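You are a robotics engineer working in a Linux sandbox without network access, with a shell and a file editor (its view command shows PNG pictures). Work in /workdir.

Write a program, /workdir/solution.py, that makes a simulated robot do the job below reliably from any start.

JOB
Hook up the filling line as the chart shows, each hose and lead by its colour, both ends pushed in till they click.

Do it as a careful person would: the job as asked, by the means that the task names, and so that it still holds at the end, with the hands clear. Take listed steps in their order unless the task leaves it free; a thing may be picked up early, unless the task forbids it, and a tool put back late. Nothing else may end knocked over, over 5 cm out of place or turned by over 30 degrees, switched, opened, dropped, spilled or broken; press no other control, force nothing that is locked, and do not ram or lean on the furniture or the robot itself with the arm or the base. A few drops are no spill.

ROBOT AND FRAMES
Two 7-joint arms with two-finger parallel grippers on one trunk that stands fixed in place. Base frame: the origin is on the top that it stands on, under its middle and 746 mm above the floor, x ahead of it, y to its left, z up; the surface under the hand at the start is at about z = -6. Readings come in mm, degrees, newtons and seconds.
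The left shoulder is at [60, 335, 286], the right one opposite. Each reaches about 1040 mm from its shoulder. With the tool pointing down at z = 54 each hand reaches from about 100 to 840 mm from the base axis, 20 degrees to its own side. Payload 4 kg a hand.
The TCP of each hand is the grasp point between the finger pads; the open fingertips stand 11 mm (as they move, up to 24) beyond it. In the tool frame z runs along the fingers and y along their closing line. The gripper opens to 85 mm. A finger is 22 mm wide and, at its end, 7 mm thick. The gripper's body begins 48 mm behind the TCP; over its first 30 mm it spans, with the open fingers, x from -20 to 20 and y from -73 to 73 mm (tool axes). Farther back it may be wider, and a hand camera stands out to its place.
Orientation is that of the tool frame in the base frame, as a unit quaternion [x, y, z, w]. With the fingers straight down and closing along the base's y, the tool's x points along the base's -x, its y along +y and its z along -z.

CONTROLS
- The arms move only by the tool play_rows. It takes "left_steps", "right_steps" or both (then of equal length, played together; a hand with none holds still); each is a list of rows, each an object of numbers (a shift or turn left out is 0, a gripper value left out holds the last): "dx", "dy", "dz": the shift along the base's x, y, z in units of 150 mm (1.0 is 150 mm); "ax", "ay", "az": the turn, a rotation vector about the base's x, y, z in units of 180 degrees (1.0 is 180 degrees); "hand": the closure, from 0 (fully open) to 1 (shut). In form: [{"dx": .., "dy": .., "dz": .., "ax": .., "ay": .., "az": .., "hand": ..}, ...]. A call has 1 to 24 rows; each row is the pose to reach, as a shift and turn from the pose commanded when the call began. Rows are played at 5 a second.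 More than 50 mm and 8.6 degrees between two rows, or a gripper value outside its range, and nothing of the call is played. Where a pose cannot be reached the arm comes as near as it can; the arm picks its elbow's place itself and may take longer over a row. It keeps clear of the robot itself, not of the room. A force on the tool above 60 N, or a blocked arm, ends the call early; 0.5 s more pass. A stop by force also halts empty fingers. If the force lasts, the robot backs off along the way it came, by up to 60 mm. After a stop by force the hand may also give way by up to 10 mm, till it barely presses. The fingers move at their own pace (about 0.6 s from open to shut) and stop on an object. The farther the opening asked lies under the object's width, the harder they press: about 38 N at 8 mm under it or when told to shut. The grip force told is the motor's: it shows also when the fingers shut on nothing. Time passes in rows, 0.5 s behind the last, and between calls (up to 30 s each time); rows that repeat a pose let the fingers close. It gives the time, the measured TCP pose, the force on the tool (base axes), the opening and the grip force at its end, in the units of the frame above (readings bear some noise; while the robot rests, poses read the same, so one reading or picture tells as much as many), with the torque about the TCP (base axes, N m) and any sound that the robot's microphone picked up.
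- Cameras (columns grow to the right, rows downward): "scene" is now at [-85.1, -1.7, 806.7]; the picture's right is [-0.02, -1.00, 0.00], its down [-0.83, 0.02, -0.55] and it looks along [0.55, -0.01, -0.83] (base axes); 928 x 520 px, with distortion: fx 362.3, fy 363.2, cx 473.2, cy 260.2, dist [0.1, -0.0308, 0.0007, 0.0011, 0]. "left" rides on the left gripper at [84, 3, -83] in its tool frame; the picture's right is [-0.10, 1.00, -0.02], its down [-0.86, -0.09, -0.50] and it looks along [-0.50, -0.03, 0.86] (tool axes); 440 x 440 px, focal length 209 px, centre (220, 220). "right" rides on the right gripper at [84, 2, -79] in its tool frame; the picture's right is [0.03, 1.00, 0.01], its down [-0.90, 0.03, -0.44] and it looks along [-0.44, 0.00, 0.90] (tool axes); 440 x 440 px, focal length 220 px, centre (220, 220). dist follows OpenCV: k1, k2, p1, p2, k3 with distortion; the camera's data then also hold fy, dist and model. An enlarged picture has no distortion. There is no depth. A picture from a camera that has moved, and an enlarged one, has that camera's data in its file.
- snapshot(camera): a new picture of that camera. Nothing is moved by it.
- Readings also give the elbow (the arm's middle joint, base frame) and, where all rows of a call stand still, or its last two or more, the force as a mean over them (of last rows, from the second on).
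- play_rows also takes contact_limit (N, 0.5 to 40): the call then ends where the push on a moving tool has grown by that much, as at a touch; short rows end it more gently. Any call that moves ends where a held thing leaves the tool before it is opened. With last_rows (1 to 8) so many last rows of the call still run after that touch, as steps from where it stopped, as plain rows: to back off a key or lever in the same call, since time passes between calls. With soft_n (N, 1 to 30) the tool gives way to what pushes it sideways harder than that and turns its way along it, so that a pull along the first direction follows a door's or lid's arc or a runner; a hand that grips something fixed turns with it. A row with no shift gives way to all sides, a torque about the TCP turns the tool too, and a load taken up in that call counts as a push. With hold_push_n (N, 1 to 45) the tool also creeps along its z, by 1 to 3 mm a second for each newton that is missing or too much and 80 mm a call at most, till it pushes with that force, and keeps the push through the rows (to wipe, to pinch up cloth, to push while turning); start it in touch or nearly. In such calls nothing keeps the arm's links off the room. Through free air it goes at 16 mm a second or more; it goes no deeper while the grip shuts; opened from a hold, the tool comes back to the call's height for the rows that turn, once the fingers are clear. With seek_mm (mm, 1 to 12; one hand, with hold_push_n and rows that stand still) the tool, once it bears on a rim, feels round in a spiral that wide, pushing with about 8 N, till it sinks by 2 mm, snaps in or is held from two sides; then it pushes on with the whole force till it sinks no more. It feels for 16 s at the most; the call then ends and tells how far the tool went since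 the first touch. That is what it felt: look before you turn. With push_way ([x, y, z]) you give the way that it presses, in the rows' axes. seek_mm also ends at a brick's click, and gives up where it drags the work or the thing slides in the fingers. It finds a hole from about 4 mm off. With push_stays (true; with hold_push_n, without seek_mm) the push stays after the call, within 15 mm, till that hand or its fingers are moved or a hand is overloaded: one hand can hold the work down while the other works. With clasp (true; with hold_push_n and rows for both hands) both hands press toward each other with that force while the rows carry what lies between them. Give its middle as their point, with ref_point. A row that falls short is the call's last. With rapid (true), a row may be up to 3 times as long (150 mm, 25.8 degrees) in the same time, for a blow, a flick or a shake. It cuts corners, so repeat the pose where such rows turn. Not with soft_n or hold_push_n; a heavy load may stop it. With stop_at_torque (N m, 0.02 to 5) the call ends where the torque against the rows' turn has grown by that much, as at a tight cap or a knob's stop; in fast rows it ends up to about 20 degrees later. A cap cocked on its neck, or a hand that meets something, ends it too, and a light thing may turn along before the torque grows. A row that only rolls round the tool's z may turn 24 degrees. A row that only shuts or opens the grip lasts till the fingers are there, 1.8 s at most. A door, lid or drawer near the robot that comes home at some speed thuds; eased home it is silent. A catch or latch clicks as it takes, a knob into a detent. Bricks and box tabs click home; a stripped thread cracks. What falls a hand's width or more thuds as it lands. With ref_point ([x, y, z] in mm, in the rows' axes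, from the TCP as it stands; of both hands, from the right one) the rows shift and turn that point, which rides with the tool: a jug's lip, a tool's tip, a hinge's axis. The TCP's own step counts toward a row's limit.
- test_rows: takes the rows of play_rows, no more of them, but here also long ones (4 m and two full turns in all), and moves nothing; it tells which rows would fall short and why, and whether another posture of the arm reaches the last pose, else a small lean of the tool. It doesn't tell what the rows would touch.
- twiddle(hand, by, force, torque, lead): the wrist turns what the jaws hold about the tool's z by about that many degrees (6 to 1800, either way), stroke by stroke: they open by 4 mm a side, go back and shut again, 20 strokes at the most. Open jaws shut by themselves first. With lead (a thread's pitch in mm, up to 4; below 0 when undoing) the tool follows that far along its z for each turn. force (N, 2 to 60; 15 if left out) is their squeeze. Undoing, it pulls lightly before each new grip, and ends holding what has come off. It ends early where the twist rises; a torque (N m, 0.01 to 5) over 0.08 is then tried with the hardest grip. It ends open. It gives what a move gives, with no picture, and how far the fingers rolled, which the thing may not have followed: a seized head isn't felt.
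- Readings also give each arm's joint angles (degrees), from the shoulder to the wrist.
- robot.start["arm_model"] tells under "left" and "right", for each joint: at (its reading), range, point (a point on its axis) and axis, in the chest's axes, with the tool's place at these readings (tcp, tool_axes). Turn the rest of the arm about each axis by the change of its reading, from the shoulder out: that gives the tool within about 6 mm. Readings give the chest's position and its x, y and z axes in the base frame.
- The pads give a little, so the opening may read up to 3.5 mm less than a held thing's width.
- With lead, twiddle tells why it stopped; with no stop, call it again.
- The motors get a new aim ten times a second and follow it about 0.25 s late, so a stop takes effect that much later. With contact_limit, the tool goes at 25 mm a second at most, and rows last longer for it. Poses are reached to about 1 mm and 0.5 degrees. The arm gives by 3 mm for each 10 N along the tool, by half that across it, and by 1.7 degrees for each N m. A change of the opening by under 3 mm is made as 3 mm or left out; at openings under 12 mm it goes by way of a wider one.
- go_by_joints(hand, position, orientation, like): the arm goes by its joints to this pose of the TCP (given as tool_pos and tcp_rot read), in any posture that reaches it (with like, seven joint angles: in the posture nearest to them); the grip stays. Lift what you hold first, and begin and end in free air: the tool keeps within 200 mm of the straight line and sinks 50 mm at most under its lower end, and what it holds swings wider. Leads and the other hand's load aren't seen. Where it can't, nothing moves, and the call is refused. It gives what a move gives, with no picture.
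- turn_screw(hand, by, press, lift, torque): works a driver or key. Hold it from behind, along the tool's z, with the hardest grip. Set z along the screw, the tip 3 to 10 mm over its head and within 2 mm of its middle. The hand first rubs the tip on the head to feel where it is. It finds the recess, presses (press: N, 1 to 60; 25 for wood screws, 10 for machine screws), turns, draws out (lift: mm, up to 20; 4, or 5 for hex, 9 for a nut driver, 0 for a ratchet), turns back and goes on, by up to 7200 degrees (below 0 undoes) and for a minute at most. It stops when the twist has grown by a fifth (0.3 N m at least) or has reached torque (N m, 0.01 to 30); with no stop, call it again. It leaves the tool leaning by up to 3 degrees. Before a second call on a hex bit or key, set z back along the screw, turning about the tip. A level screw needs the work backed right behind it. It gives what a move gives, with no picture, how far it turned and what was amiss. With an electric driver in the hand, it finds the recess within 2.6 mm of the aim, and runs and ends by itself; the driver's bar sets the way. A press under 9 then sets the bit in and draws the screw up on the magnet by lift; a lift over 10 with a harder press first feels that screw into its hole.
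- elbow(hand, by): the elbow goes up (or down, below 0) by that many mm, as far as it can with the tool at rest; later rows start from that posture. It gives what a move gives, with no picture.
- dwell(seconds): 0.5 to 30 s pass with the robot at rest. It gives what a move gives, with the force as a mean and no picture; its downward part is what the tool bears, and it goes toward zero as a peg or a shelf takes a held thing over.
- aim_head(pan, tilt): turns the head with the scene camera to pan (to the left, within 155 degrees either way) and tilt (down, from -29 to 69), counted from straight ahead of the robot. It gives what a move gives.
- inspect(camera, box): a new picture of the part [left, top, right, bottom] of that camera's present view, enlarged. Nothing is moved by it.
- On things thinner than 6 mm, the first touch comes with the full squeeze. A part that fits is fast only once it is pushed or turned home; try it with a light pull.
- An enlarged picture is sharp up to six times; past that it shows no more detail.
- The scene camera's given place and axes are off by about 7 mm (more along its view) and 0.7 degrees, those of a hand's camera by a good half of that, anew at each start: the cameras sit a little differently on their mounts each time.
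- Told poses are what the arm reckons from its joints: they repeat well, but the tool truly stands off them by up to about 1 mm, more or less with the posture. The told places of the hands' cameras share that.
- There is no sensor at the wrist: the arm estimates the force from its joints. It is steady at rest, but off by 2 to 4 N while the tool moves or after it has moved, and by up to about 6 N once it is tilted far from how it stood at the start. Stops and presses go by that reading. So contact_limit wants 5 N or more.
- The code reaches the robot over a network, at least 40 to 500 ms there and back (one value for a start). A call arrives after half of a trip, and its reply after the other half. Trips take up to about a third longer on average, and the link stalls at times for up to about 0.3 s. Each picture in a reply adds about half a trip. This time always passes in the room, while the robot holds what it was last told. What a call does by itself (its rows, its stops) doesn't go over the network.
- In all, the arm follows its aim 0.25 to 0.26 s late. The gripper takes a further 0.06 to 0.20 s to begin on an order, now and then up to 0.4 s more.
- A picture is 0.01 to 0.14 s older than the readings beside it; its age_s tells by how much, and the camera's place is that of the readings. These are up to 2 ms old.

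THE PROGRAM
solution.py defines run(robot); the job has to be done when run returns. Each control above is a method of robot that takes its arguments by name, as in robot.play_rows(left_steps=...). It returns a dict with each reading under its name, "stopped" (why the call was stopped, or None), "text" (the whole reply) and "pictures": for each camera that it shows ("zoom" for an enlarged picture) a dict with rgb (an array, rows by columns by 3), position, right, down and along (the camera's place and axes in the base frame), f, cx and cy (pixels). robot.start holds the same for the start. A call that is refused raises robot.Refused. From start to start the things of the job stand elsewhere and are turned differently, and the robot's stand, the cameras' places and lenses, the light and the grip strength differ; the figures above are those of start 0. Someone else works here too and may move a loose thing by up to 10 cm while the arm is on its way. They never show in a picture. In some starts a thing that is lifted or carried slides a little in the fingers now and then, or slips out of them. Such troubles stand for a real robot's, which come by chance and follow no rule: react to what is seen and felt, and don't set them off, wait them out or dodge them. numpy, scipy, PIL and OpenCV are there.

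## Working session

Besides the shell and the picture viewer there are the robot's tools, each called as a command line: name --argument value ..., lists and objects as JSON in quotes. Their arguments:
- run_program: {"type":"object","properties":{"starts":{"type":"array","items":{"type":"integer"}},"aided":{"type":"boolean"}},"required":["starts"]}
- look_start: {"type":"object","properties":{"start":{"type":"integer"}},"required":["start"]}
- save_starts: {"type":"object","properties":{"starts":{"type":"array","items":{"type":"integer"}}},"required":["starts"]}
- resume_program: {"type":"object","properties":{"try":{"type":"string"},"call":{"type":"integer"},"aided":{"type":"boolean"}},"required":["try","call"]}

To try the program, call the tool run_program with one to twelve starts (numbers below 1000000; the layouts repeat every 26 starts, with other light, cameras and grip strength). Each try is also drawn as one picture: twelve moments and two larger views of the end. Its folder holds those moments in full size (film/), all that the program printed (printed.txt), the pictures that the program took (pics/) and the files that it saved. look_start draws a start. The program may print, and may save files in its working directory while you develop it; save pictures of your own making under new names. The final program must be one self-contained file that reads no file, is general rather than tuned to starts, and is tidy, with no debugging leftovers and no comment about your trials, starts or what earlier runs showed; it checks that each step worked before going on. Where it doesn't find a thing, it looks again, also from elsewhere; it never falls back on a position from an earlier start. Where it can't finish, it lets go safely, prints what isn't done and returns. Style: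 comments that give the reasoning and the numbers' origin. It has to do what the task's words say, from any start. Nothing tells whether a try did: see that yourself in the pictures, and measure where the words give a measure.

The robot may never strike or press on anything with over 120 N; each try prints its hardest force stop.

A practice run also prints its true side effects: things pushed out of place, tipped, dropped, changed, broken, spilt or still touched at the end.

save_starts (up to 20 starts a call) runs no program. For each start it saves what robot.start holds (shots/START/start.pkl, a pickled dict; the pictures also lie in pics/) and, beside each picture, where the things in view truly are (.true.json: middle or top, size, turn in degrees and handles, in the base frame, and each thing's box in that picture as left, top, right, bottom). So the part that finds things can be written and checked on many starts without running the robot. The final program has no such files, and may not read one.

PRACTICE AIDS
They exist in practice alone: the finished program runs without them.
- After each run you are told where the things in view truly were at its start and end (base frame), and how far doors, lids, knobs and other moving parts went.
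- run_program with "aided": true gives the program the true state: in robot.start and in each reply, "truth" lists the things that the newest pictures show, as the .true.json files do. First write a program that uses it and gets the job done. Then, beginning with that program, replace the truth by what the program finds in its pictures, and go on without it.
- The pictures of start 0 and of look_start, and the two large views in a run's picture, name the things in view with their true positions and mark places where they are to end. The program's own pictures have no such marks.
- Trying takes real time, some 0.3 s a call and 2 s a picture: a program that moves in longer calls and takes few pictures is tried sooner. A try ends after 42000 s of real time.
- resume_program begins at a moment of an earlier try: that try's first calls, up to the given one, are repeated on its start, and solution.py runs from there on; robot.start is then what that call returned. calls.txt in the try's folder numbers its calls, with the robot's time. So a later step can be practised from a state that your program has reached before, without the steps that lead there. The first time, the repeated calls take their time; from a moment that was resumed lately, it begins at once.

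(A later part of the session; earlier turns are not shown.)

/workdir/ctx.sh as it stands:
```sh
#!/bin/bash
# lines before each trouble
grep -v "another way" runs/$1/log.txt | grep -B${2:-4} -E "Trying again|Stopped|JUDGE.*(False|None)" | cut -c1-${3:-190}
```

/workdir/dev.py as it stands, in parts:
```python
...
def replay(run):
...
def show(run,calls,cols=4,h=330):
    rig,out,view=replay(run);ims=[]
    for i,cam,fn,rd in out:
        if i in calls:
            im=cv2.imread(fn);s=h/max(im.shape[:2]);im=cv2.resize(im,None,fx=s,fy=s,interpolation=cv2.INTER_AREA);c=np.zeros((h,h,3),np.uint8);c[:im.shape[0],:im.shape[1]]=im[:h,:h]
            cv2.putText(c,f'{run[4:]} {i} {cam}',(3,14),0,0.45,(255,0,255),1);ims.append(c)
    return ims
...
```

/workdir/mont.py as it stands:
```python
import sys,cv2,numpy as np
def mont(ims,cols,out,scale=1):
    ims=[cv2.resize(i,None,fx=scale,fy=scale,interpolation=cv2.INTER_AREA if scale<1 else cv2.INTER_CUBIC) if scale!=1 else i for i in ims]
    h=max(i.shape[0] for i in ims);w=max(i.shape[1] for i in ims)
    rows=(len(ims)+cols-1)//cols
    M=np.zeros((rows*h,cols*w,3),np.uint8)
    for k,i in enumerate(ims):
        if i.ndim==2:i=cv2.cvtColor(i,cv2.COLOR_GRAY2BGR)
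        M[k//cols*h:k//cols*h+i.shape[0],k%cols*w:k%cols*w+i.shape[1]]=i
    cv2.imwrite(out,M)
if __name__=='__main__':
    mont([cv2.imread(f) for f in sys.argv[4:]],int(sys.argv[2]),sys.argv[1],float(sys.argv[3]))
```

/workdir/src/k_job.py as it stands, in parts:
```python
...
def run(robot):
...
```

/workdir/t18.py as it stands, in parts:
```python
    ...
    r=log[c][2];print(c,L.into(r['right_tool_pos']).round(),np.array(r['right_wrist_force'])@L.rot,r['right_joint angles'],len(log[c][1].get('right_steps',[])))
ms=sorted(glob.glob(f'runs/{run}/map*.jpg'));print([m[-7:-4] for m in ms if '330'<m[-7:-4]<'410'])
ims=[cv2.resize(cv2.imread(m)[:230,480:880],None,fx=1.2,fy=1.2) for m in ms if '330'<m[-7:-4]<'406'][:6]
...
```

run_program --starts '[39,2015,2014,2008,2027,2022,2013,2019,2021,2025]'

```text
start 39: the program ran to its end; ended at 926 s after 518 calls; force stops 0; side effects: none; picture: runs/028_start39/film.png
truly, at the start (base frame, mm): red hose middle [423.0, 78.0, -5.0]; red coupler middle [447.0, 195.0, -1.0], turned -6.0 degrees; red coupler middle [390.0, -38.0, -1.0], turned -18.0 degrees; yellow hose middle [396.0, 198.0, -5.0]; yellow coupler middle [448.0, 301.0, -1.0], turned 153.0 degrees; yellow coupler middle [345.0, 95.0, -1.0], turned -25.0 degrees; blue hose middle [180.0, 107.0, -5.0]; blue coupler middle [202.0, 281.0, -1.0], turned -21.0 degrees; blue coupler middle [237.0, -53.0, -1.0], turned -145.0 degrees; green hose middle [154.0, -352.0, -5.0]; green coupler middle [194.0, -176.0, -1.0], turned -2.0 degrees; white lead middle [372.0, -339.0, -6.0]; white plug middle [364.0, -148.0, -2.0], turned -175.0 degrees; white plug middle [404.0, -522.0, -3.0], turned 27.0 degrees; black lead middle [337.0, -401.0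, -4.0]; black plug middle [398.0, -205.0, -2.0], turned -20.0 degrees
truly, at the end (base frame, mm): red hose middle [426.0, 120.0, 32.0]; red coupler middle [491.0, 174.0, 36.0], turned 87.0 degrees; red coupler middle [489.0, 73.0, 37.0], turned 77.0 degrees; yellow hose middle [422.0, -3.0, 32.0]; yellow coupler middle [487.0, 24.0, 37.0], turned 84.0 degrees; yellow coupler middle [485.0, -46.0, 37.0], turned -100.0 degrees; blue hose middle [399.0, -200.0, 23.0]; blue coupler middle [484.0, -91.0, 36.0], turned -90.0 degrees; blue coupler middle [478.0, -301.0, 36.0], turned -115.0 degrees; green hose middle [398.0, -235.0, 27.0]; green coupler middle [483.0, -137.0, 36.0], turned -85.0 degrees; green coupler middle [476.0, -346.0, 37.0], turned 89.0 degrees; white lead middle [395.0, -310.0, 14.0]; white plug middle [482.0, -187.0, 36.0], turned -91.0 degrees; white plug middle [475.0, -416.0, 36.0], turned 90.0 degrees; black lead middle [390.0, -356.0, 13.0]
Trying again, since the blue plug has turned too far in the fingers.
All twelve ends are home as the chart shows.

start 2015: the program ran to its end; ended at 899 s after 516 calls; force stops 0; side effects: none; picture: runs/028_start2015/film.png
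truly, at the start (base frame, mm): red hose middle [423.0, 78.0, -5.0]; red coupler middle [447.0, 195.0, -1.0], turned -6.0 degrees; red coupler middle [390.0, -38.0, -1.0], turned -18.0 degrees; yellow hose middle [396.0, 198.0, -5.0]; yellow coupler middle [448.0, 301.0, -1.0], turned 153.0 degrees; yellow coupler middle [345.0, 95.0, -1.0], turned -25.0 degrees; blue hose middle [180.0, 107.0, -5.0]; blue coupler middle [202.0, 281.0, -1.0], turned -21.0 degrees; blue coupler middle [237.0, -53.0, -1.0], turned -145.0 degrees; green hose middle [154.0, -352.0, -5.0]; green coupler middle [194.0, -176.0, -1.0], turned -2.0 degrees; white lead middle [372.0, -339.0, -6.0]; white plug middle [364.0, -148.0, -2.0], turned -175.0 degrees; white plug middle [404.0, -522.0, -3.0], turned 27.0 degrees; black lead middle [337.0, -401.0, -4.0]; black plug middle [398.0, -205.0, -2.0], turned -20.0 degrees
truly, at the end (base frame, mm): red hose middle [426.0, 120.0, 33.0]; red coupler middle [492.0, 174.0, 37.0], turned 90.0 degrees; red coupler middle [489.0, 73.0, 37.0], turned 44.0 degrees; yellow hose middle [422.0, -4.0, 32.0]; yellow coupler middle [487.0, 24.0, 37.0], turned 81.0 degrees; yellow coupler middle [485.0, -47.0, 37.0], turned -94.0 degrees; blue hose middle [399.0, -200.0, 24.0]; blue coupler middle [484.0, -91.0, 36.0], turned -90.0 degrees; blue coupler middle [478.0, -301.0, 36.0], turned -98.0 degrees; green hose middle [398.0, -235.0, 27.0]; green coupler middle [483.0, -137.0, 36.0], turned -55.0 degrees; green coupler middle [476.0, -346.0, 37.0], turned 89.0 degrees; white lead middle [396.0, -311.0, 15.0]; white plug middle [481.0, -186.0, 37.0], turned -92.0 degrees; white plug middle [475.0, -416.0, 36.0], turned 90.0 degrees; black lead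 middle [391.0, -348.0, 13.0]
All twelve ends are home as the chart shows.

start 2014: the program ran to its end; ended at 1474 s after 786 calls; force stops 0; side effects: none; picture: runs/028_start2014/film.png
truly, at the start (base frame, mm): red hose middle [382.0, 65.0, -2.0]; red coupler middle [322.0, 167.0, 1.0], turned -149.0 degrees; red coupler middle [418.0, -49.0, 1.0], turned 11.0 degrees; yellow hose middle [347.0, 104.0, 2.0]; yellow coupler middle [356.0, 218.0, 1.0], turned 178.0 degrees; yellow coupler middle [351.0, -11.0, 1.0], turned 1.0 degrees; blue hose middle [178.0, -39.0, -3.0]; blue coupler middle [215.0, 138.0, 1.0], turned -1.0 degrees; blue coupler middle [136.0, -214.0, 1.0], turned 145.0 degrees; green hose middle [303.0, -541.0, -3.0]; green coupler middle [357.0, -370.0, 1.0], turned 172.0 degrees; green coupler middle [214.0, -695.0, 1.0], turned -32.0 degrees; white lead middle [391.0, -229.0, -4.0]; white plug middle [268.0, -93.0, 0.0], turned -107.0 degrees; white plug middle [429.0, -409.0, 0.0], turned -16.0 degrees; black lead middle [276.0, -298.0, -4.0]
truly, at the end (base frame, mm): red hose middle [415.0, 67.0, 33.0]; red coupler middle [480.0, 123.0, 39.0], turned -91.0 degrees; red coupler middle [478.0, 23.0, 39.0], turned 101.0 degrees; yellow hose middle [419.0, -63.0, 22.0]; yellow coupler middle [478.0, -26.0, 39.0], turned -92.0 degrees; yellow coupler middle [477.0, -97.0, 39.0], turned -91.0 degrees; blue hose middle [392.0, -251.0, 28.0]; blue coupler middle [476.0, -142.0, 39.0], turned 90.0 degrees; blue coupler middle [473.0, -351.0, 39.0], turned 89.0 degrees; green hose middle [394.0, -284.0, 20.0]; green coupler middle [475.0, -187.0, 39.0], turned 45.0 degrees; green coupler middle [472.0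, -396.0, 39.0], turned 98.0 degrees; white lead middle [390.0, -352.0, 22.0]; white plug middle [475.0, -237.0, 39.0], turned 88.0 degrees; white plug middle [472.0, -467.0, 39.0], turned -91.0 degrees; black lead middle [404.0, -403.0, 21.0]
Trying again, since the black plug is not where it was seen.
Trying again, since the fingers did not close on the black cord alone.
Trying again, since the white plug has moved.
Trying again, since a finger came down on something beside the white cord.
Trying again, since the fingers did not get beside the white plug.
Trying again, since a finger came down on something beside the white cord.
Trying again, since the fingers did not get beside the white plug.
Trying again, since the fingers did not get beside the white plug.
Trying again, since the fingers did not get beside the white plug.
Trying again, since no hand can get at the white plug.
Trying again, since a finger came down on something beside the white cord.
Trying again, since the fingers did not close on the white cord alone.
Trying again, since the fingers did not get beside the white plug.
All twelve ends are home as the chart shows.

start 2008: the program ran to its end; ended at 1221 s after 601 calls; force stops 0; side effects: none; picture: runs/028_start2008/film.png
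truly, at the start (base frame, mm): red hose middle [445.0, 45.0, 5.0]; red coupler middle [457.0, 164.0, 8.0], turned -3.0 degrees; red coupler middle [416.0, -71.0, 8.0], turned 161.0 degrees; yellow hose middle [239.0, 90.0, 5.0]; yellow coupler middle [295.0, 190.0, 8.0], turned 155.0 degrees; yellow coupler middle [175.0, -5.0, 8.0], turned 144.0 degrees; blue hose middle [335.0, 121.0, 4.0]; blue coupler middle [348.0, 299.0, 8.0], turned 179.0 degrees; blue coupler middle [302.0, -55.0, 8.0], turned -19.0 degrees; green hose middle [276.0, -435.0, 4.0]; green coupler middle [245.0, -260.0, 8.0], turned -158.0 degrees; green coupler middle [248.0, -607.0, 8.0], turned -21.0 degrees; white lead middle [441.0, -439.0, 3.0]; white plug middle [435.0, -257.0, 7.0], turned -161.0 degrees; white plug middle [338.0, -593.0, 7.0], turned -56.0 degrees; black lead middle [335.0, -202.0, 3.0]
truly, at the end (base frame, mm): red hose middle [414.0, 90.0, 42.0]; red coupler middle [477.0, 148.0, 46.0], turned -90.0 degrees; red coupler middle [479.0, 48.0, 46.0], turned -93.0 degrees; yellow hose middle [416.0, -31.0, 41.0]; yellow coupler middle [480.0, -2.0, 46.0], turned -91.0 degrees; yellow coupler middle [481.0, -72.0, 46.0], turned -78.0 degrees; blue hose middle [403.0, -230.0, 31.0]; blue coupler middle [482.0, -117.0, 46.0], turned 89.0 degrees; blue coupler middle [485.0, -327.0, 46.0], turned 91.0 degrees; green hose middle [402.0, -265.0, 34.0]; green coupler middle [482.0, -162.0, 46.0], turned -88.0 degrees; green coupler middle [486.0, -372.0, 46.0], turned 113.0 degrees; white lead middle [406.0, -337.0, 20.0]; white plug middle [484.0, -212.0, 46.0], turned 90.0 degrees; white plug middle [488.0, -442.0, 46.0], turned -89.0 degrees; black lead middle [394.0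, -383.0, 36.0]
Trying again, since a finger came down on something beside the blue cord.
All twelve ends are home as the chart shows.

start 2027: the program ran to its end; ended at 768 s after 510 calls; force stops 0; side effects: none; picture: runs/028_start2027/film.png
truly, at the start (base frame, mm): red hose middle [356.0, 97.0, -2.0]; red coupler middle [365.0, 217.0, 2.0], turned 171.0 degrees; red coupler middle [356.0, -23.0, 2.0], turned -179.0 degrees; yellow hose middle [300.0, 201.0, -2.0]; yellow coupler middle [333.0, 310.0, 2.0], turned 160.0 degrees; yellow coupler middle [275.0, 89.0, 2.0], turned -11.0 degrees; blue hose middle [190.0, 87.0, -2.0]; blue coupler middle [221.0, 262.0, 2.0], turned 175.0 degrees; blue coupler middle [142.0, -86.0, 2.0], turned -17.0 degrees; green hose middle [296.0, -403.0, -1.0]; green coupler middle [210.0, -244.0, 2.0], turned 32.0 degrees; green coupler middle [373.0, -565.0, 2.0], turned -154.0 degrees; white lead middle [418.0, -318.0, -4.0]; white plug middle [407.0, -129.0, 0.0], turned -161.0 degrees; white plug middle [381.0, -508.0, 0.0], turned -11.0 degrees; black lead middle [308.0, -355.0, -4.0]
truly, at the end (base frame, mm): red hose middle [391.0, 155.0, 35.0]; red coupler middle [456.0, 210.0, 39.0], turned -97.0 degrees; red coupler middle [455.0, 110.0, 40.0], turned -88.0 degrees; yellow hose middle [390.0, 32.0, 35.0]; yellow coupler middle [455.0, 60.0, 39.0], turned -83.0 degrees; yellow coupler middle [454.0, -10.0, 39.0], turned 99.0 degrees; blue hose middle [370.0, -165.0, 29.0]; blue coupler middle [453.0, -55.0, 40.0], turned -98.0 degrees; blue coupler middle [451.0, -265.0, 39.0], turned 91.0 degrees; green hose middle [370.0, -200.0, 24.0]; green coupler middle [453.0, -100.0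, 39.0], turned -89.0 degrees; green coupler middle [450.0, -310.0, 39.0], turned -98.0 degrees; white lead middle [366.0, -269.0, 18.0]; white plug middle [453.0, -150.0, 39.0], turned 89.0 degrees; white plug middle [450.0, -380.0, 40.0], turned 86.0 degrees; black lead middle [360.0, -318.0, 22.0]
All twelve ends are home as the chart shows.

start 2022: the program ran to its end; ended at 836 s after 553 calls; force stops 0; side effects: none; picture: runs/028_start2022/film.png
truly, at the start (base frame, mm): red hose middle [344.0, 88.0, -4.0]; red coupler middle [377.0, 203.0, -1.0], turned 164.0 degrees; red coupler middle [316.0, -27.0, -1.0], turned -14.0 degrees; yellow hose middle [244.0, 212.0, -4.0]; yellow coupler middle [299.0, 312.0, -1.0], turned -33.0 degrees; yellow coupler middle [202.0, 105.0, -1.0], turned 162.0 degrees; blue hose middle [98.0, 23.0, -5.0]; blue coupler middle [147.0, 197.0, -1.0], turned -17.0 degrees; blue coupler middle [44.0, -149.0, -1.0], turned 159.0 degrees; green hose middle [189.0, -375.0, -5.0]; green coupler middle [149.0, -203.0, -1.0], turned -152.0 degrees; white lead middle [330.0, -185.0, -6.0]; white plug middle [231.0, -24.0, -2.0], turned 33.0 degrees; white plug middle [356.0, -373.0, -2.0], turned -11.0 degrees; black lead middle [256.0, -200.0, -6.0]; black plug middle [197.0, 1.0, -2.0], turned 16.0 degrees
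truly, at the end (base frame, mm): red hose middle [339.0, 153.0, 32.0]; red coupler middle [405.0, 207.0, 37.0], turned 87.0 degrees; red coupler middle [400.0, 107.0, 37.0], turned 87.0 degrees; yellow hose middle [332.0, 31.0, 32.0]; yellow coupler middle [398.0, 57.0, 37.0], turned -86.0 degrees; yellow coupler middle [395.0, -13.0, 37.0], turned 152.0 degrees; blue hose middle [305.0, -164.0, 27.0]; blue coupler middle [393.0, -58.0, 37.0], turned -40.0 degrees; blue coupler middle [383.0, -268.0, 37.0], turned -93.0 degrees; green hose middle [304.0, -199.0, 25.0]; green coupler middle [391.0, -103.0, 37.0], turned -91.0 degrees; green coupler middle [381.0, -313.0, 37.0], turned -92.0 degrees; white lead middle [298.0, -271.0, 18.0]; white plug middle [389.0, -153.0, 37.0], turned -90.0 degrees; white plug middle [379.0, -383.0, 37.0], turned -94.0 degrees; black lead middle [292.0, -320.0, 15.0]
Trying again, since no hand can get at the white plug.
All twelve ends are home as the chart shows.

start 2013: the program ran to its end; ended at 805 s after 550 calls; force stops 0; side effects: none; picture: runs/028_start2013/film.png
truly, at the start (base frame, mm): red hose middle [392.0, 27.0, -3.0]; red coupler middle [356.0, 140.0, -1.0], turned 2.0 degrees; red coupler middle [414.0, -91.0, -2.0], turned -173.0 degrees; yellow hose middle [386.0, 83.0, -5.0]; yellow coupler middle [311.0, 169.0, -2.0], turned -133.0 degrees; yellow coupler middle [438.0, -17.0, -2.0], turned 20.0 degrees; blue hose middle [199.0, 3.0, -5.0]; blue coupler middle [192.0, 176.0, -2.0], turned -165.0 degrees; blue coupler middle [139.0, -163.0, -2.0], turned -34.0 degrees; green hose middle [297.0, -471.0, -5.0]; green coupler middle [239.0, -300.0, -2.0], turned 22.0 degrees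; green coupler middle [338.0, -645.0, -2.0], turned -170.0 degrees; white lead middle [467.0, -487.0, -7.0]; white plug middle [388.0, -318.0, -3.0], turned -136.0 degrees; white plug middle [435.0, -663.0, -3.0], turned -50.0 degrees; black lead middle [363.0, -340.0, -7.0]
truly, at the end (base frame, mm): red hose middle [412.0, 50.0, 32.0]; red coupler middle [476.0, 107.0, 36.0], turned -90.0 degrees; red coupler middle [476.0, 7.0, 36.0], turned -90.0 degrees; yellow hose middle [413.0, -72.0, 31.0]; yellow coupler middle [477.0, -43.0, 36.0], turned -90.0 degrees; yellow coupler middle [477.0, -114.0, 36.0], turned -101.0 degrees; blue hose middle [397.0, -269.0, 27.0]; blue coupler middle [478.0, -158.0, 36.0], turned 91.0 degrees; blue coupler middle [479.0, -368.0, 36.0], turned 91.0 degrees; green hose middle [397.0, -303.0, 25.0]; green coupler middle [478.0, -203.0, 36.0], turned -88.0 degrees; green coupler middle [479.0, -413.0, 37.0], turned -86.0 degrees; white lead middle [395.0, -373.0, 13.0]; white plug middle [479.0, -253.0, 36.0], turned 90.0 degrees; white plug middle [480.0, -483.0, 36.0], turned -97.0 degrees; black lead middle [392.0, -424.0, 13.0]
All twelve ends are home as the chart shows.

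start 2019: the program ran to its end; ended at 859 s after 532 calls; force stops 0; side effects: none; picture: runs/028_start2019/film.png
truly, at the start (base frame, mm): red hose middle [444.0, 107.0, 3.0]; red coupler middle [469.0, 225.0, 7.0], turned -12.0 degrees; red coupler middle [420.0, -11.0, 7.0], turned 167.0 degrees; yellow hose middle [336.0, 150.0, 4.0]; yellow coupler middle [369.0, 260.0, 7.0], turned 165.0 degrees; yellow coupler middle [320.0, 36.0, 7.0], turned -6.0 degrees; blue hose middle [266.0, 223.0, 3.0]; blue coupler middle [328.0, 391.0, 7.0], turned -24.0 degrees; blue coupler middle [245.0, 48.0, 7.0], turned -177.0 degrees; green hose middle [299.0, -438.0, 3.0]; green coupler middle [361.0, -275.0, 7.0], turned -33.0 degrees; green coupler middle [292.0, -616.0, 7.0], turned -173.0 degrees; white lead middle [426.0, -216.0, 3.0]; white plug middle [465.0, -23.0, 6.0], turned 169.0 degrees; white plug middle [393.0, -408.0, 6.0], turned -9.0 degrees; black lead middle [432.0, -321.0, 4.0]
truly, at the end (base frame, mm): red hose middle [442.0, 132.0, 40.0]; red coupler middle [511.0, 181.0, 45.0], turned 89.0 degrees; red coupler middle [502.0, 81.0, 45.0], turned -90.0 degrees; yellow hose middle [432.0, 9.0, 39.0]; yellow coupler middle [498.0, 32.0, 44.0], turned -92.0 degrees; yellow coupler middle [492.0, -38.0, 45.0], turned -93.0 degrees; blue hose middle [396.0, -186.0, 35.0]; blue coupler middle [488.0, -83.0, 45.0], turned -96.0 degrees; blue coupler middle [470.0, -292.0, 45.0], turned -98.0 degrees; green hose middle [395.0, -220.0, 28.0]; green coupler middle [484.0, -128.0, 45.0], turned -92.0 degrees; green coupler middle [466.0, -337.0, 45.0], turned -96.0 degrees; white lead middle [383.0, -290.0, 27.0]; white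 plug middle [481.0, -178.0, 45.0], turned -93.0 degrees; white plug middle [460.0, -407.0, 44.0], turned 86.0 degrees; black lead middle [376.0, -338.0, 28.0]
All twelve ends are home as the chart shows.

start 2021: the program ran to its end; ended at 1003 s after 526 calls; force stops 0; side effects: none; picture: runs/028_start2021/film.png
truly, at the start (base frame, mm): red hose middle [412.0, 128.0, 4.0]; red coupler middle [374.0, 241.0, 7.0], turned -160.0 degrees; red coupler middle [446.0, 13.0, 7.0], turned 13.0 degrees; yellow hose middle [270.0, 146.0, 4.0]; yellow coupler middle [278.0, 260.0, 7.0], turned -3.0 degrees; yellow coupler middle [262.0, 31.0, 7.0], turned 164.0 degrees; blue hose middle [202.0, -62.0, 3.0]; blue coupler middle [161.0, 106.0, 7.0], turned -155.0 degrees; blue coupler middle [168.0, -234.0, 7.0], turned -26.0 degrees; green hose middle [287.0, -420.0, 3.0]; green coupler middle [332.0, -247.0, 7.0], turned -18.0 degrees; green coupler middle [265.0, -598.0, 7.0], turned 177.0 degrees; white lead middle [413.0, -347.0, 2.0]; white plug middle [426.0, -159.0, 6.0], turned -161.0 degrees; white plug middle [442.0, -524.0, 6.0], turned 32.0 degrees; black lead middle [261.0, -265.0, 2.0]
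truly, at the end (base frame, mm): red hose middle [389.0, 123.0, 41.0]; red coupler middle [447.0, 185.0, 45.0], turned 96.0 degrees; red coupler middle [457.0, 85.0, 46.0], turned -77.0 degrees; yellow hose middle [402.0, 1.0, 40.0]; yellow coupler middle [462.0, 36.0, 45.0], turned -81.0 degrees; yellow coupler middle [470.0, -34.0, 45.0], turned -102.0 degrees; blue hose middle [404.0, -197.0, 35.0]; blue coupler middle [474.0, -78.0, 45.0], turned 96.0 degrees; blue coupler middle [496.0, -287.0, 45.0], turned 96.0 degrees; green hose middle [409.0, -230.0, 30.0]; green coupler middle [479.0, -123.0, 45.0], turned -41.0 degrees; green coupler middle [501.0, -332.0, 45.0], turned -86.0 degrees; white lead middle [412.0, -298.0, 24.0]; white plug middle [485.0, -173.0, 45.0], turned 95.0 degrees; white plug middle [509.0, -402.0, 45.0], turned -83.0 degrees; black lead middle [412.0, -350.0, 29.0]
Trying again, since the green plug has turned too far in the fingers.
All twelve ends are home as the chart shows.

start 2025: the program ran to its end; ended at 1051 s after 590 calls; force stops 0; side effects: none; picture: runs/028_start2025/film.png
truly, at the start (base frame, mm): red hose middle [284.0, 209.0, -5.0]; red coupler middle [246.0, 322.0, -2.0], turned 12.0 degrees; red coupler middle [348.0, 109.0, -2.0], turned 35.0 degrees; yellow hose middle [383.0, 174.0, -5.0]; yellow coupler middle [363.0, 287.0, -2.0], turned 11.0 degrees; yellow coupler middle [401.0, 61.0, -2.0], turned -175.0 degrees; blue hose middle [216.0, 189.0, -5.0]; blue coupler middle [181.0, 358.0, -2.0], turned -155.0 degrees; blue coupler middle [171.0, 20.0, -2.0], turned -33.0 degrees; green hose middle [273.0, -390.0, -5.0]; green coupler middle [219.0, -219.0, -2.0], turned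 -153.0 degrees; green coupler middle [276.0, -565.0, -2.0], turned -8.0 degrees; white lead middle [406.0, -367.0, -7.0]; white plug middle [402.0, -172.0, -3.0], turned 175.0 degrees; white plug middle [422.0, -559.0, -3.0], turned -14.0 degrees; black lead middle [198.0, -250.0, -7.0]
truly, at the end (base frame, mm): red hose middle [374.0, 187.0, 32.0]; red coupler middle [438.0, 243.0, 36.0], turned -92.0 degrees; red coupler middle [437.0, 143.0, 36.0], turned -70.0 degrees; yellow hose middle [371.0, 65.0, 32.0]; yellow coupler middle [436.0, 93.0, 36.0], turned -86.0 degrees; yellow coupler middle [435.0, 23.0, 37.0], turned 85.0 degrees; blue hose middle [350.0, -132.0, 27.0]; blue coupler middle [434.0, -22.0, 36.0], turned -95.0 degrees; blue coupler middle [431.0, -232.0, 36.0], turned 99.0 degrees; green hose middle [351.0, -165.0, 21.0]; green coupler middle [433.0, -67.0, 36.0], turned 68.0 degrees; green coupler middle [430.0, -277.0, 36.0], turned -94.0 degrees; white lead middle [347.0, -236.0, 14.0]; white plug middle [433.0, -117.0, 36.0], turned 86.0 degrees; white plug middle [430.0, -347.0, 37.0], turned 80.0 degrees; black lead middle [341.0, -288.0, 17.0]
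All twelve ends are home as the chart shows.
```

```bash
cd /workdir && grep -E "NEXT|TOW|HOOK|Trying|STOP" runs/028_start2014/log.txt | cut -c1-135 | sed 's/stopped in row//; s/: the force.*//' | head -90; for s in 39 2021 2022; do echo == $s; ./ctx.sh 028_start$s 6 140; done
```

```text
NEXT green [(12, [-126.0, -493.0], 'right')] call 47
  HOOK right PUMP B swing -83 at [-125. -485.    8.] h83 lean 10 roll 0 endroll 0 open 28 slide 0 cost 5.3 to [-120. -310.]
NEXT green [(22, [-211.0, -594.0], 'left')] call 83
  HOOK left NOZZLES B swing 94 at [-214. -583.    8.] h-94 lean 20 roll 0 endroll -15 open 28 slide 0 cost 7.6 to [-120. -520.]
NEXT black [(34, [-134.0, -242.0], 'left'), (16, [-20.0, -486.0], None), (13, [-229.0, -641.0], 'right')] call 158
Trying again, since the black plug is not where it was seen.
NEXT black [(33, [-134.0, -242.0], 'left'), (16, [-24.0, -479.0], None)] call 170
  TOW right r 7 at [ -23. -505.   10.] h-86 lean 35 roll 24 endroll 24 open 20 slide -26 cost 16.3 to [-181. -507.] []
Trying again, since the fingers did not close on the black cord alone.
NEXT black [(33, [-132.0, -243.0], 'left'), (37, [-15.0, -483.0], None)] call 190
  HOOK left PUMP POWER swing -74 at [-131. -236.    7.] h74 lean 10 roll 0 endroll 0 open 26 slide 0 cost 2.2 to [-120. -405.]
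NEXT black [(0, [-15.0, -483.0], None)] call 222
  TOW right r 2 at [ -15. -538.    2.] h35 lean 20 roll 0 endroll 0 open 22 slide 0 cost 5.9 to [-143. -615.] []
NEXT black [(11, [-127.0, -572.0], 'right'), (40, [-16.0, -476.0], None)] call 240
  HOOK right BATTERY POWER swing 287 at [-127. -567.    7.] h73 lean 10 roll 0 endroll 0 open 26 slide 0 cost 8.1 to [ -70. -665.]
NEXT white [(36, [-236.0, -227.0], 'left'), (43, [-12.0, -551.0], None)] call 279
  HOOK left PUMP START swing -161 at [-229. -218.   12.] h161 lean 10 roll 0 endroll 0 open 26 slide 0 cost 3.5 to [-120. -360.]
NEXT white [(20, [-10.0, -578.0], None)] call 313
  TOW right r 7 at [ -33. -549.   12.] h141 lean 0 roll -17 endroll -17 open 20 slide 0 cost 9.5 to [-186. -559.] []
Trying again, since the white plug has moved.
NEXT white [(30, [-10.0, -578.0], None)] call 328
  TOW right r 7 at [ -34. -549.   10.] h141 lean 0 roll -17 endroll -17 open 20 slide 0 cost 8.2 to [-187. -559.] []
  STOP 337  3 (right hand)
  STOP 338  1 (right hand)
Trying again, since a finger came down on something beside the white cord.
NEXT white [(40, [-10.0, -578.0], None)] call 343
  TOW right r 7 at [ -34. -549.   10.] h141 lean 0 roll -17 endroll -17 open 20 slide 14 cost 10.2 to [-188. -558.] []
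  STOP 353  1 (right hand)
Trying again, since the fingers did not get beside the white plug.
NEXT white [(50, [-10.0, -578.0], None)] call 358
  TOW right r 7 at [ -34. -549.   10.] h141 lean 0 roll -24 endroll -24 open 20 slide -8 cost 12.5 to [-187. -558.] []
  STOP 367  3 (right hand)
  STOP 368  1 (right hand)
Trying again, since a finger came down on something beside the white cord.
NEXT white [(60, [-10.0, -578.0], None)] call 373
  TOW right r 7 at [ -34. -549.   12.] h142 lean 0 roll -17 endroll -17 open 20 slide 26 cost 13.4 to [-168. -484.] []
Trying again, since the fingers did not get beside the white plug.
NEXT white [(70, [-10.0, -578.0], None)] call 389
  TOW right r 7 at [ -34. -549.   11.] h142 lean 0 roll -17 endroll -17 open 20 slide 38 cost 13.0 to [-169. -484.] []
Trying again, since the fingers did not get beside the white plug.
NEXT white [(80, [-10.0, -578.0], None)] call 405
  TOW right r 7 at [ -34. -549.   11.] h142 lean 0 roll -17 endroll -17 open 20 slide 50 cost 15.1 to [-187. -559.] []
  STOP 415  3 (right hand)
Trying again, since the fingers did not get beside the white plug.
NEXT white [(90, [-10.0, -578.0], None)] call 420
Trying again, since no hand can get at the white plug.
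NEXT blue [(9, [-358.0, -364.0], 'left'), (30, [-282.0, 15.0], 'left')] call 428
  HOOK left NOZZLES A swing 106 at [-355. -355.    8.] h-106 lean 10 roll 0 endroll -15 open 28 slide 0 cost 4.7 to [-120. -475.]
NEXT blue [(5, [-291.0, -271.0], 'left')] call 465
  HOOK left PUMP A swing -125 at [-288. -261.    8.] h125 lean 10 roll 0 endroll 0 open 28 slide 0 cost 2.9 to [-120. -265.]
NEXT white [(100, [-10.0, -578.0], None)] call 499
  TOW right r 7 at [ -34. -549.   11.] h142 lean 0 roll -17 endroll -17 open 20 slide 0 cost 8.9 to [-166. -634.] []
  STOP 508  3 (right hand)
  STOP 509  1 (right hand)
Trying again, since a finger came down on something beside the white cord.
NEXT red [(32, [-185.0, 44.0], 'left'), (17, [-72.0, -192.0], 'left')] call 514
  HOOK left FILTER IN swing 79 at [ -69. -186.    8.] h-79 lean 10 roll 0 endroll 0 open 28 slide 0 cost 2.6 to [-120. -100.]
NEXT red [(7, [-201.0, 34.0], 'left')] call 549
  HOOK left URN OUT swing -119 at [-193.   41.    8.] h119 lean 10 roll 0 endroll 0 open 22 slide 8 cost 7.0 to [-70.  -0.]
NEXT yellow [(29, [-154.0, -144.0], 'left'), (16, [-68.0, 87.0], 'left')] call 587
  HOOK left FILTER OUT swing -83 at [-61.  88.  11.] h83 lean 10 roll 0 endroll 0 open 28 slide 0 cost 2.4 to [-120. -150.]
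NEXT yellow [(12, [-215.0, -118.0], 'left')] call 622
  HOOK left PUMP IN swing 215 at [-210. -111.    8.] h145 lean 10 roll 0 endroll 0 open 28 slide 0 cost 6.2 to [ -70. -220.]
NEXT white [(110, [-10.0, -578.0], None)] call 664
  TOW right r 7 at [ -34. -549.   11.] h142 lean 0 roll -17 endroll -17 open 20 slide 0 cost 9.8 to [-166. -633.] []
Trying again, since the fingers did not close on the white cord alone.
NEXT white [(120, [-10.0, -578.0], None)] call 680
  TOW right r 7 at [ -34. -549.   11.] h142 lean 0 roll -17 endroll -17 open 20 slide 8 cost 12.9 to [-188. -559.] []
Trying again, since the fingers did not get beside the white plug.
NEXT white [(130, [-10.0, -578.0], None)] call 696
  TOW right r 7 at [  -9. -569.   14.] h-39 lean 0 roll 17 endroll 17 open 20 slide -20 cost 13.5 to [-134. -639.] []
NEXT white [(4, [-131.0, -665.0], 'right'), (140, [-13.0, -570.0], None)] call 717
  HOOK right SWITCH START swing 34 at [-135. -651.    7.] h-34 lean 10 roll 0 endroll 0 open 26 slide 0 cost 3.4 to [-120. -590.]
== 39
  lying blue [297.4 -29.4   1.7] h-34.9 r-0.3 2.0 0.98
  HOOK left NOZZLES A swing 33 at [-199. -209.    8.] h-33 lean 10 roll 0 endroll 0 open 28 slide 0 cost 3.7 to [-120. -475.]
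  lying blue [297.  -29.1   1.2] h-34.9 r-0.1 1.5 0.99
  took left gap 15.8 grip 40.6 off [0.25 0.26 0.4 ]
  held [-1.1  0.5  0.6] h-0.3 r1.6 0.71
  hole [ 0.   -0.06 -0.37]
Trying again, since the blue plug has turned too far in the fingers.
== 2021
  lying green [ 250.2 -388.7    9.7] h-107.8 r-0.5 2.2 1.0
  HOOK left NOZZLES B swing 114 at [-268. -551.    8.] h-114 lean 20 roll 0 endroll -15 open 28 slide 0 cost 7.4 to [-120. -520.]
  lying green [ 250.5 -387.8    8.7] h-107.9 r-0.3 1.2 1.0
  took left gap 16.1 grip 40.8 off [0.09 0.23 1.03]
  held [-10.4   0.2  -0.3] h-0.2 r0.6 0.99
  hole [ 0.   -0.83 -0.35]
Trying again, since the green plug has turned too far in the fingers.
== 2022
  push cap 35 [-0.1 -0.2] -17.2:0 -14.2:-0 -11.0:0 -9.9:4 -9.0:6 -6.7:7 -5.6:8 -5.1:11 -4.6:14 -4.0:18 -3.4:21 -0.4:21! [ 0.2 -0.3]
  disc [-0.  -0.6  1.6] 0.84
  standout [0.2 0.1 0.2] h-0.3 r0.3 0.85
  JUDGE PUMP START True
NEXT white [(20, [-12.0, -645.0], None)] call 81
  lying white [ 380.3 -429.4    4.9] h-57.4 r7.4 7.2 0.75
Trying again, since no hand can get at the white plug.
```

```bash
cd /workdir && rm -f v/a.png && cat > t26.py <<'E'
from dev import *
def mp(run,c):
    f=[f for f in sorted(glob.glob(f'runs/{run}/map*.jpg')) if int(f[-7:-4])>=c][0];im=cv2.imread(f)[:300,380:900];im=cv2.resize(im,(420,242),interpolation=cv2.INTER_AREA);cv2.putText(im,run[9:]+' '+f[-7:-4],(3,14),0,.5,(0,255,255),1);return im
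r='028_start2014'
a=[mp(r,c) for c in (46,82,120,189,221,278)]
rig,out,view=replay(r);cs=[[o[0] for o in out if o[0]>c and o[1]!='scene'][0] for c in (170,313)]
b=show(r,cs,h=420);rig,out,view=replay('028_start2022');b+=show('028_start2022',[[o[0] for o in out if o[0]>81][0]],h=420)
cv2.imwrite('v/a.png',np.vstack([np.hstack(a[:3]),np.hstack(a[3:]),np.hstack(b)]))
E
python3 t26.py; sed -n '/call 81/,$p' runs/028_start2022/log.txt | grep -E "NEXT|TOW|HOOK|Trying" | head -8 | cut -c1-140; sed -n '/call 83/,/call 170/p' runs/028_start2014/log.txt | cut -c1-200
```

```text
NEXT white [(20, [-12.0, -645.0], None)] call 81
Trying again, since no hand can get at the white plug.
NEXT white [(30, [-12.0, -645.0], None)] call 89
  TOW left r 2 at [ -57. -569.    2.] h-40 lean 20 roll 0 endroll 0 open 16 slide 0 cost 7.4 to [-190. -500.] []
NEXT white [(7, [-125.0, -562.0], 'left'), (40, [-9.0, -639.0], None)] call 110
  HOOK left SWITCH START swing 32 at [-124. -553.   12.] h-32 lean 10 roll -8 endroll -15 open 20 slide 0 cost 10.2 to [ -70. -590.]
NEXT red [(31, [-98.0, -250.0], 'right'), (19, [-46.0, 8.0], 'right')] call 148
  HOOK right URN OUT swing -76 at [-37.   7.   8.] h76 lean 20 roll -8 endroll -0 open 22 slide 0 cost 9.7 to [-120.   -0.]
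NEXT green [(22, [-211.0, -594.0], 'left')] call 83
  lying green [ 268.5 -454.3    2.9] h-95.2 r-1.0 3.0 0.98
  HOOK left NOZZLES B swing 94 at [-214. -583.    8.] h-94 lean 20 roll 0 endroll -15 open 28 slide 0 cost 7.6 to [-120. -520.]
  lying green [ 268.7 -453.7    1.7] h-95.3 r-0.2 1.8 1.0
  took left gap 16.0 grip 42.0 off [ 0.63  0.5  -0.01]
  held [-9.4  0.4 -0.7] h-0.7 r-0.2 1.0
  hole [ 0.    0.28 -0.02]
  push cap 39 [-0.1 -0.1] -15.1:0 -12.1:-1 -10.0:3 -9.6:6 -9.0:7 -8.3:10 -6.0:10 -5.7:13 -5.3:15 -5.1:17 -5.0:19 -4.9:20 -4.8:23 -4.7:26 -4.7:25+5 -4.6:25+10 -4.7:25+15 -4.6:25+20 -4.7:24+25 [ 0.6 -0.
  disc [ 0.  -1.4 -5.4] 0.68
  standout [ 1.8 -1.  -0.1] h-0.9 r-0.5 0.66
  disc [-0.  -0.2 -0.6] 0.71
  standout [-3.5  0.3  0.5] h-0.2 r0.8 0.97
  JUDGE NOZZLES B False
  AGAIN left NOZZLES B at [ -29. -520.   46.] h0 lean 10 roll -30 endroll -30 open 26 slide 0 cost 9.2 to [ -19. -520.]
  disc [-0.  -1.  -0.6] 0.8
  standout [-3.7  0.5  0.3] h0.2 r0.6 0.96
  push cap 48 [-0.3  0.2] -4.8:0 -4.8:4 -4.8:7 -4.7:9 -4.7:12 -4.7:14 -4.6:17 -4.6:20 -4.5:22 -4.2:25 0.4:21+5! [-0.6 -0.4]
  disc [-0.  -0.8 -0.4] 0.78
  standout [0.4 0.7 0.4] h0.6 r0.8 0.97
  JUDGE NOZZLES B True
NEXT black [(34, [-134.0, -242.0], 'left'), (16, [-20.0, -486.0], None), (13, [-229.0, -641.0], 'right')] call 158
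  lying black [ 252.8 -513.9   -1.1] h-96.9 r0.0 0.0 0.0
  lying black [ 252.8 -513.9   -1.1] h-96.9 r0.0 0.0 0.0
  lying black [ 252.8 -513.9   -1.1] h-96.9 r0.0 0.0 0.0
Trying again, since the black plug is not where it was seen.
NEXT black [(33, [-134.0, -242.0], 'left'), (16, [-24.0, -479.0], None)] call 170
```

View /workdir/v/a.png

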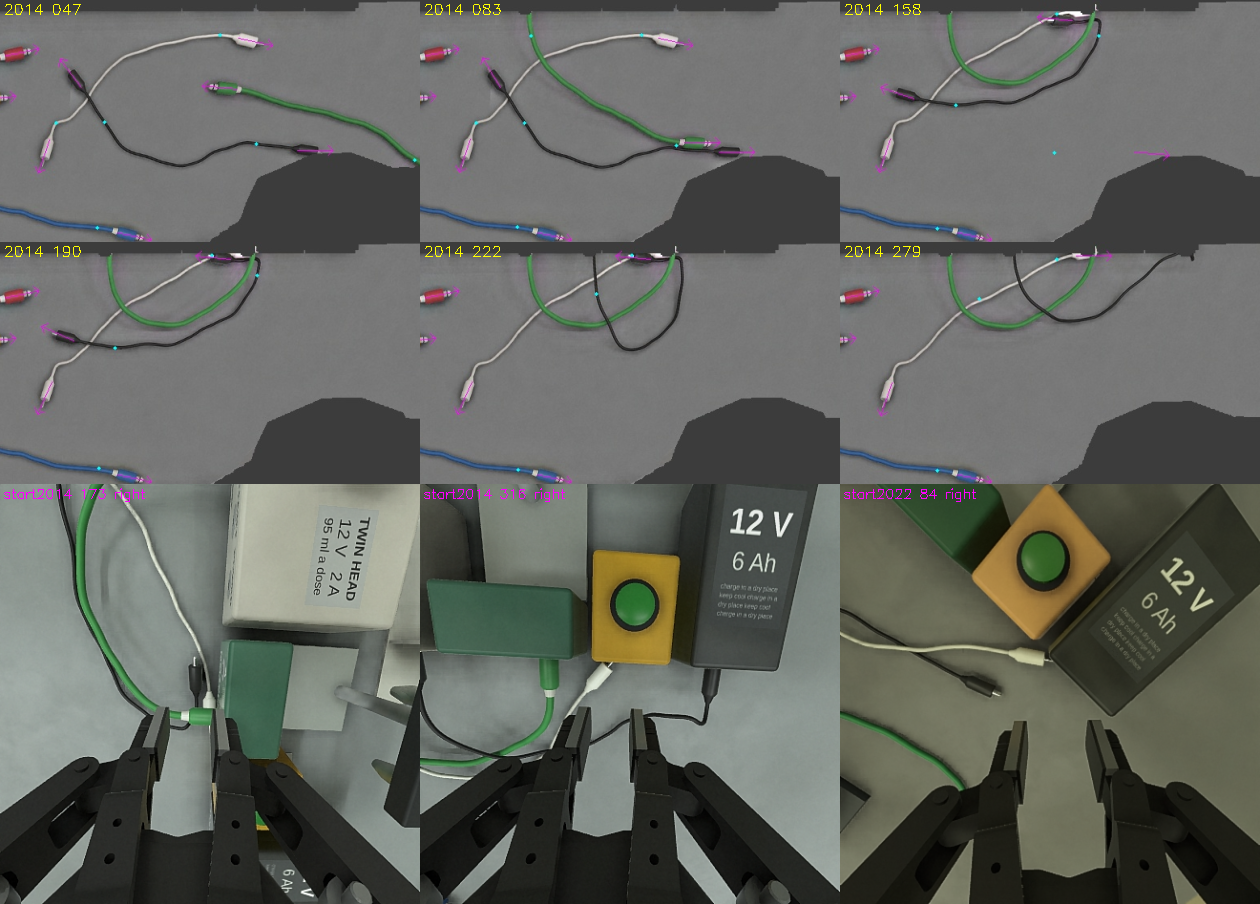

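```bash
cd /workdir && ls && wc -l src/*.py && cat build.sh && cat ed.py
```

```text
__pycache__
build.sh
cases.py
ctx.sh
det0.pkl
det1.pkl
dev.py
devrec.py
ed.py
ex1.py
ex2.py
ex3.py
ex4.py
ex5.py
ex6.py
ex7.py
exhead.py
geo.py
kin.py
lib0.py
mont.py
pics
runs
seated.py
shots
sock0.py
sol020.py
sol023.py
sol024.py
sol026.py
sol028.py
solution.py
src
src024
src025
src026
src028
start0
t1.py
t10.py
t11.py
t12.py
t13.py
t14.py
t15.py
t16.py
t17.py
t18.py
t19.py
t2.py
t20.py
t21.py
t22.py
t23.py
t24.py
t25.py
t26.py
t27.py
t28.py
t29.py
t3.py
t30.py
t4.py
t5.py
t6.py
t7.py
t8.py
t9.py
tc.py
tp.py
tq.py
tr.py
tr2.py
tr3.py
ts.py
v
   107 src/a_head.py
    55 src/b_view.py
    78 src/c_line.py
   426 src/d_kin.py
   156 src/e_survey.py
    45 src/f_chart.py
   143 src/g_cords.py
   195 src/h_fit.py
   166 src/i_move.py
   125 src/j_plug.py
   410 src/k_job.py
  1906 total
#!/bin/bash
# build.sh [final]: dev build has the recorder and the lines marked #dev
cd /workdir
if [ "$1" = final ]; then cat src/*.py | grep -v '  #dev$' > solution.py; else cat src/*.py $1 devrec.py > solution.py; fi
python3 -m py_compile solution.py && wc -l solution.py
def sub(f,a,b,c=1):
    f='/workdir/src/'+f+'.py';s=open(f).read();assert a in s,(f,a);open(f,'w').write(s.replace(a,b,c))
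def span(f,a,b,new):
    "replace from the start of a up to the start of b (None: to the end)"
    f='/workdir/src/'+f+'.py';s=open(f).read();i=s.index(a);j=len(s) if b is None else s.index(b,i+1);open(f,'w').write(s[:i]+new+s[j:])
```

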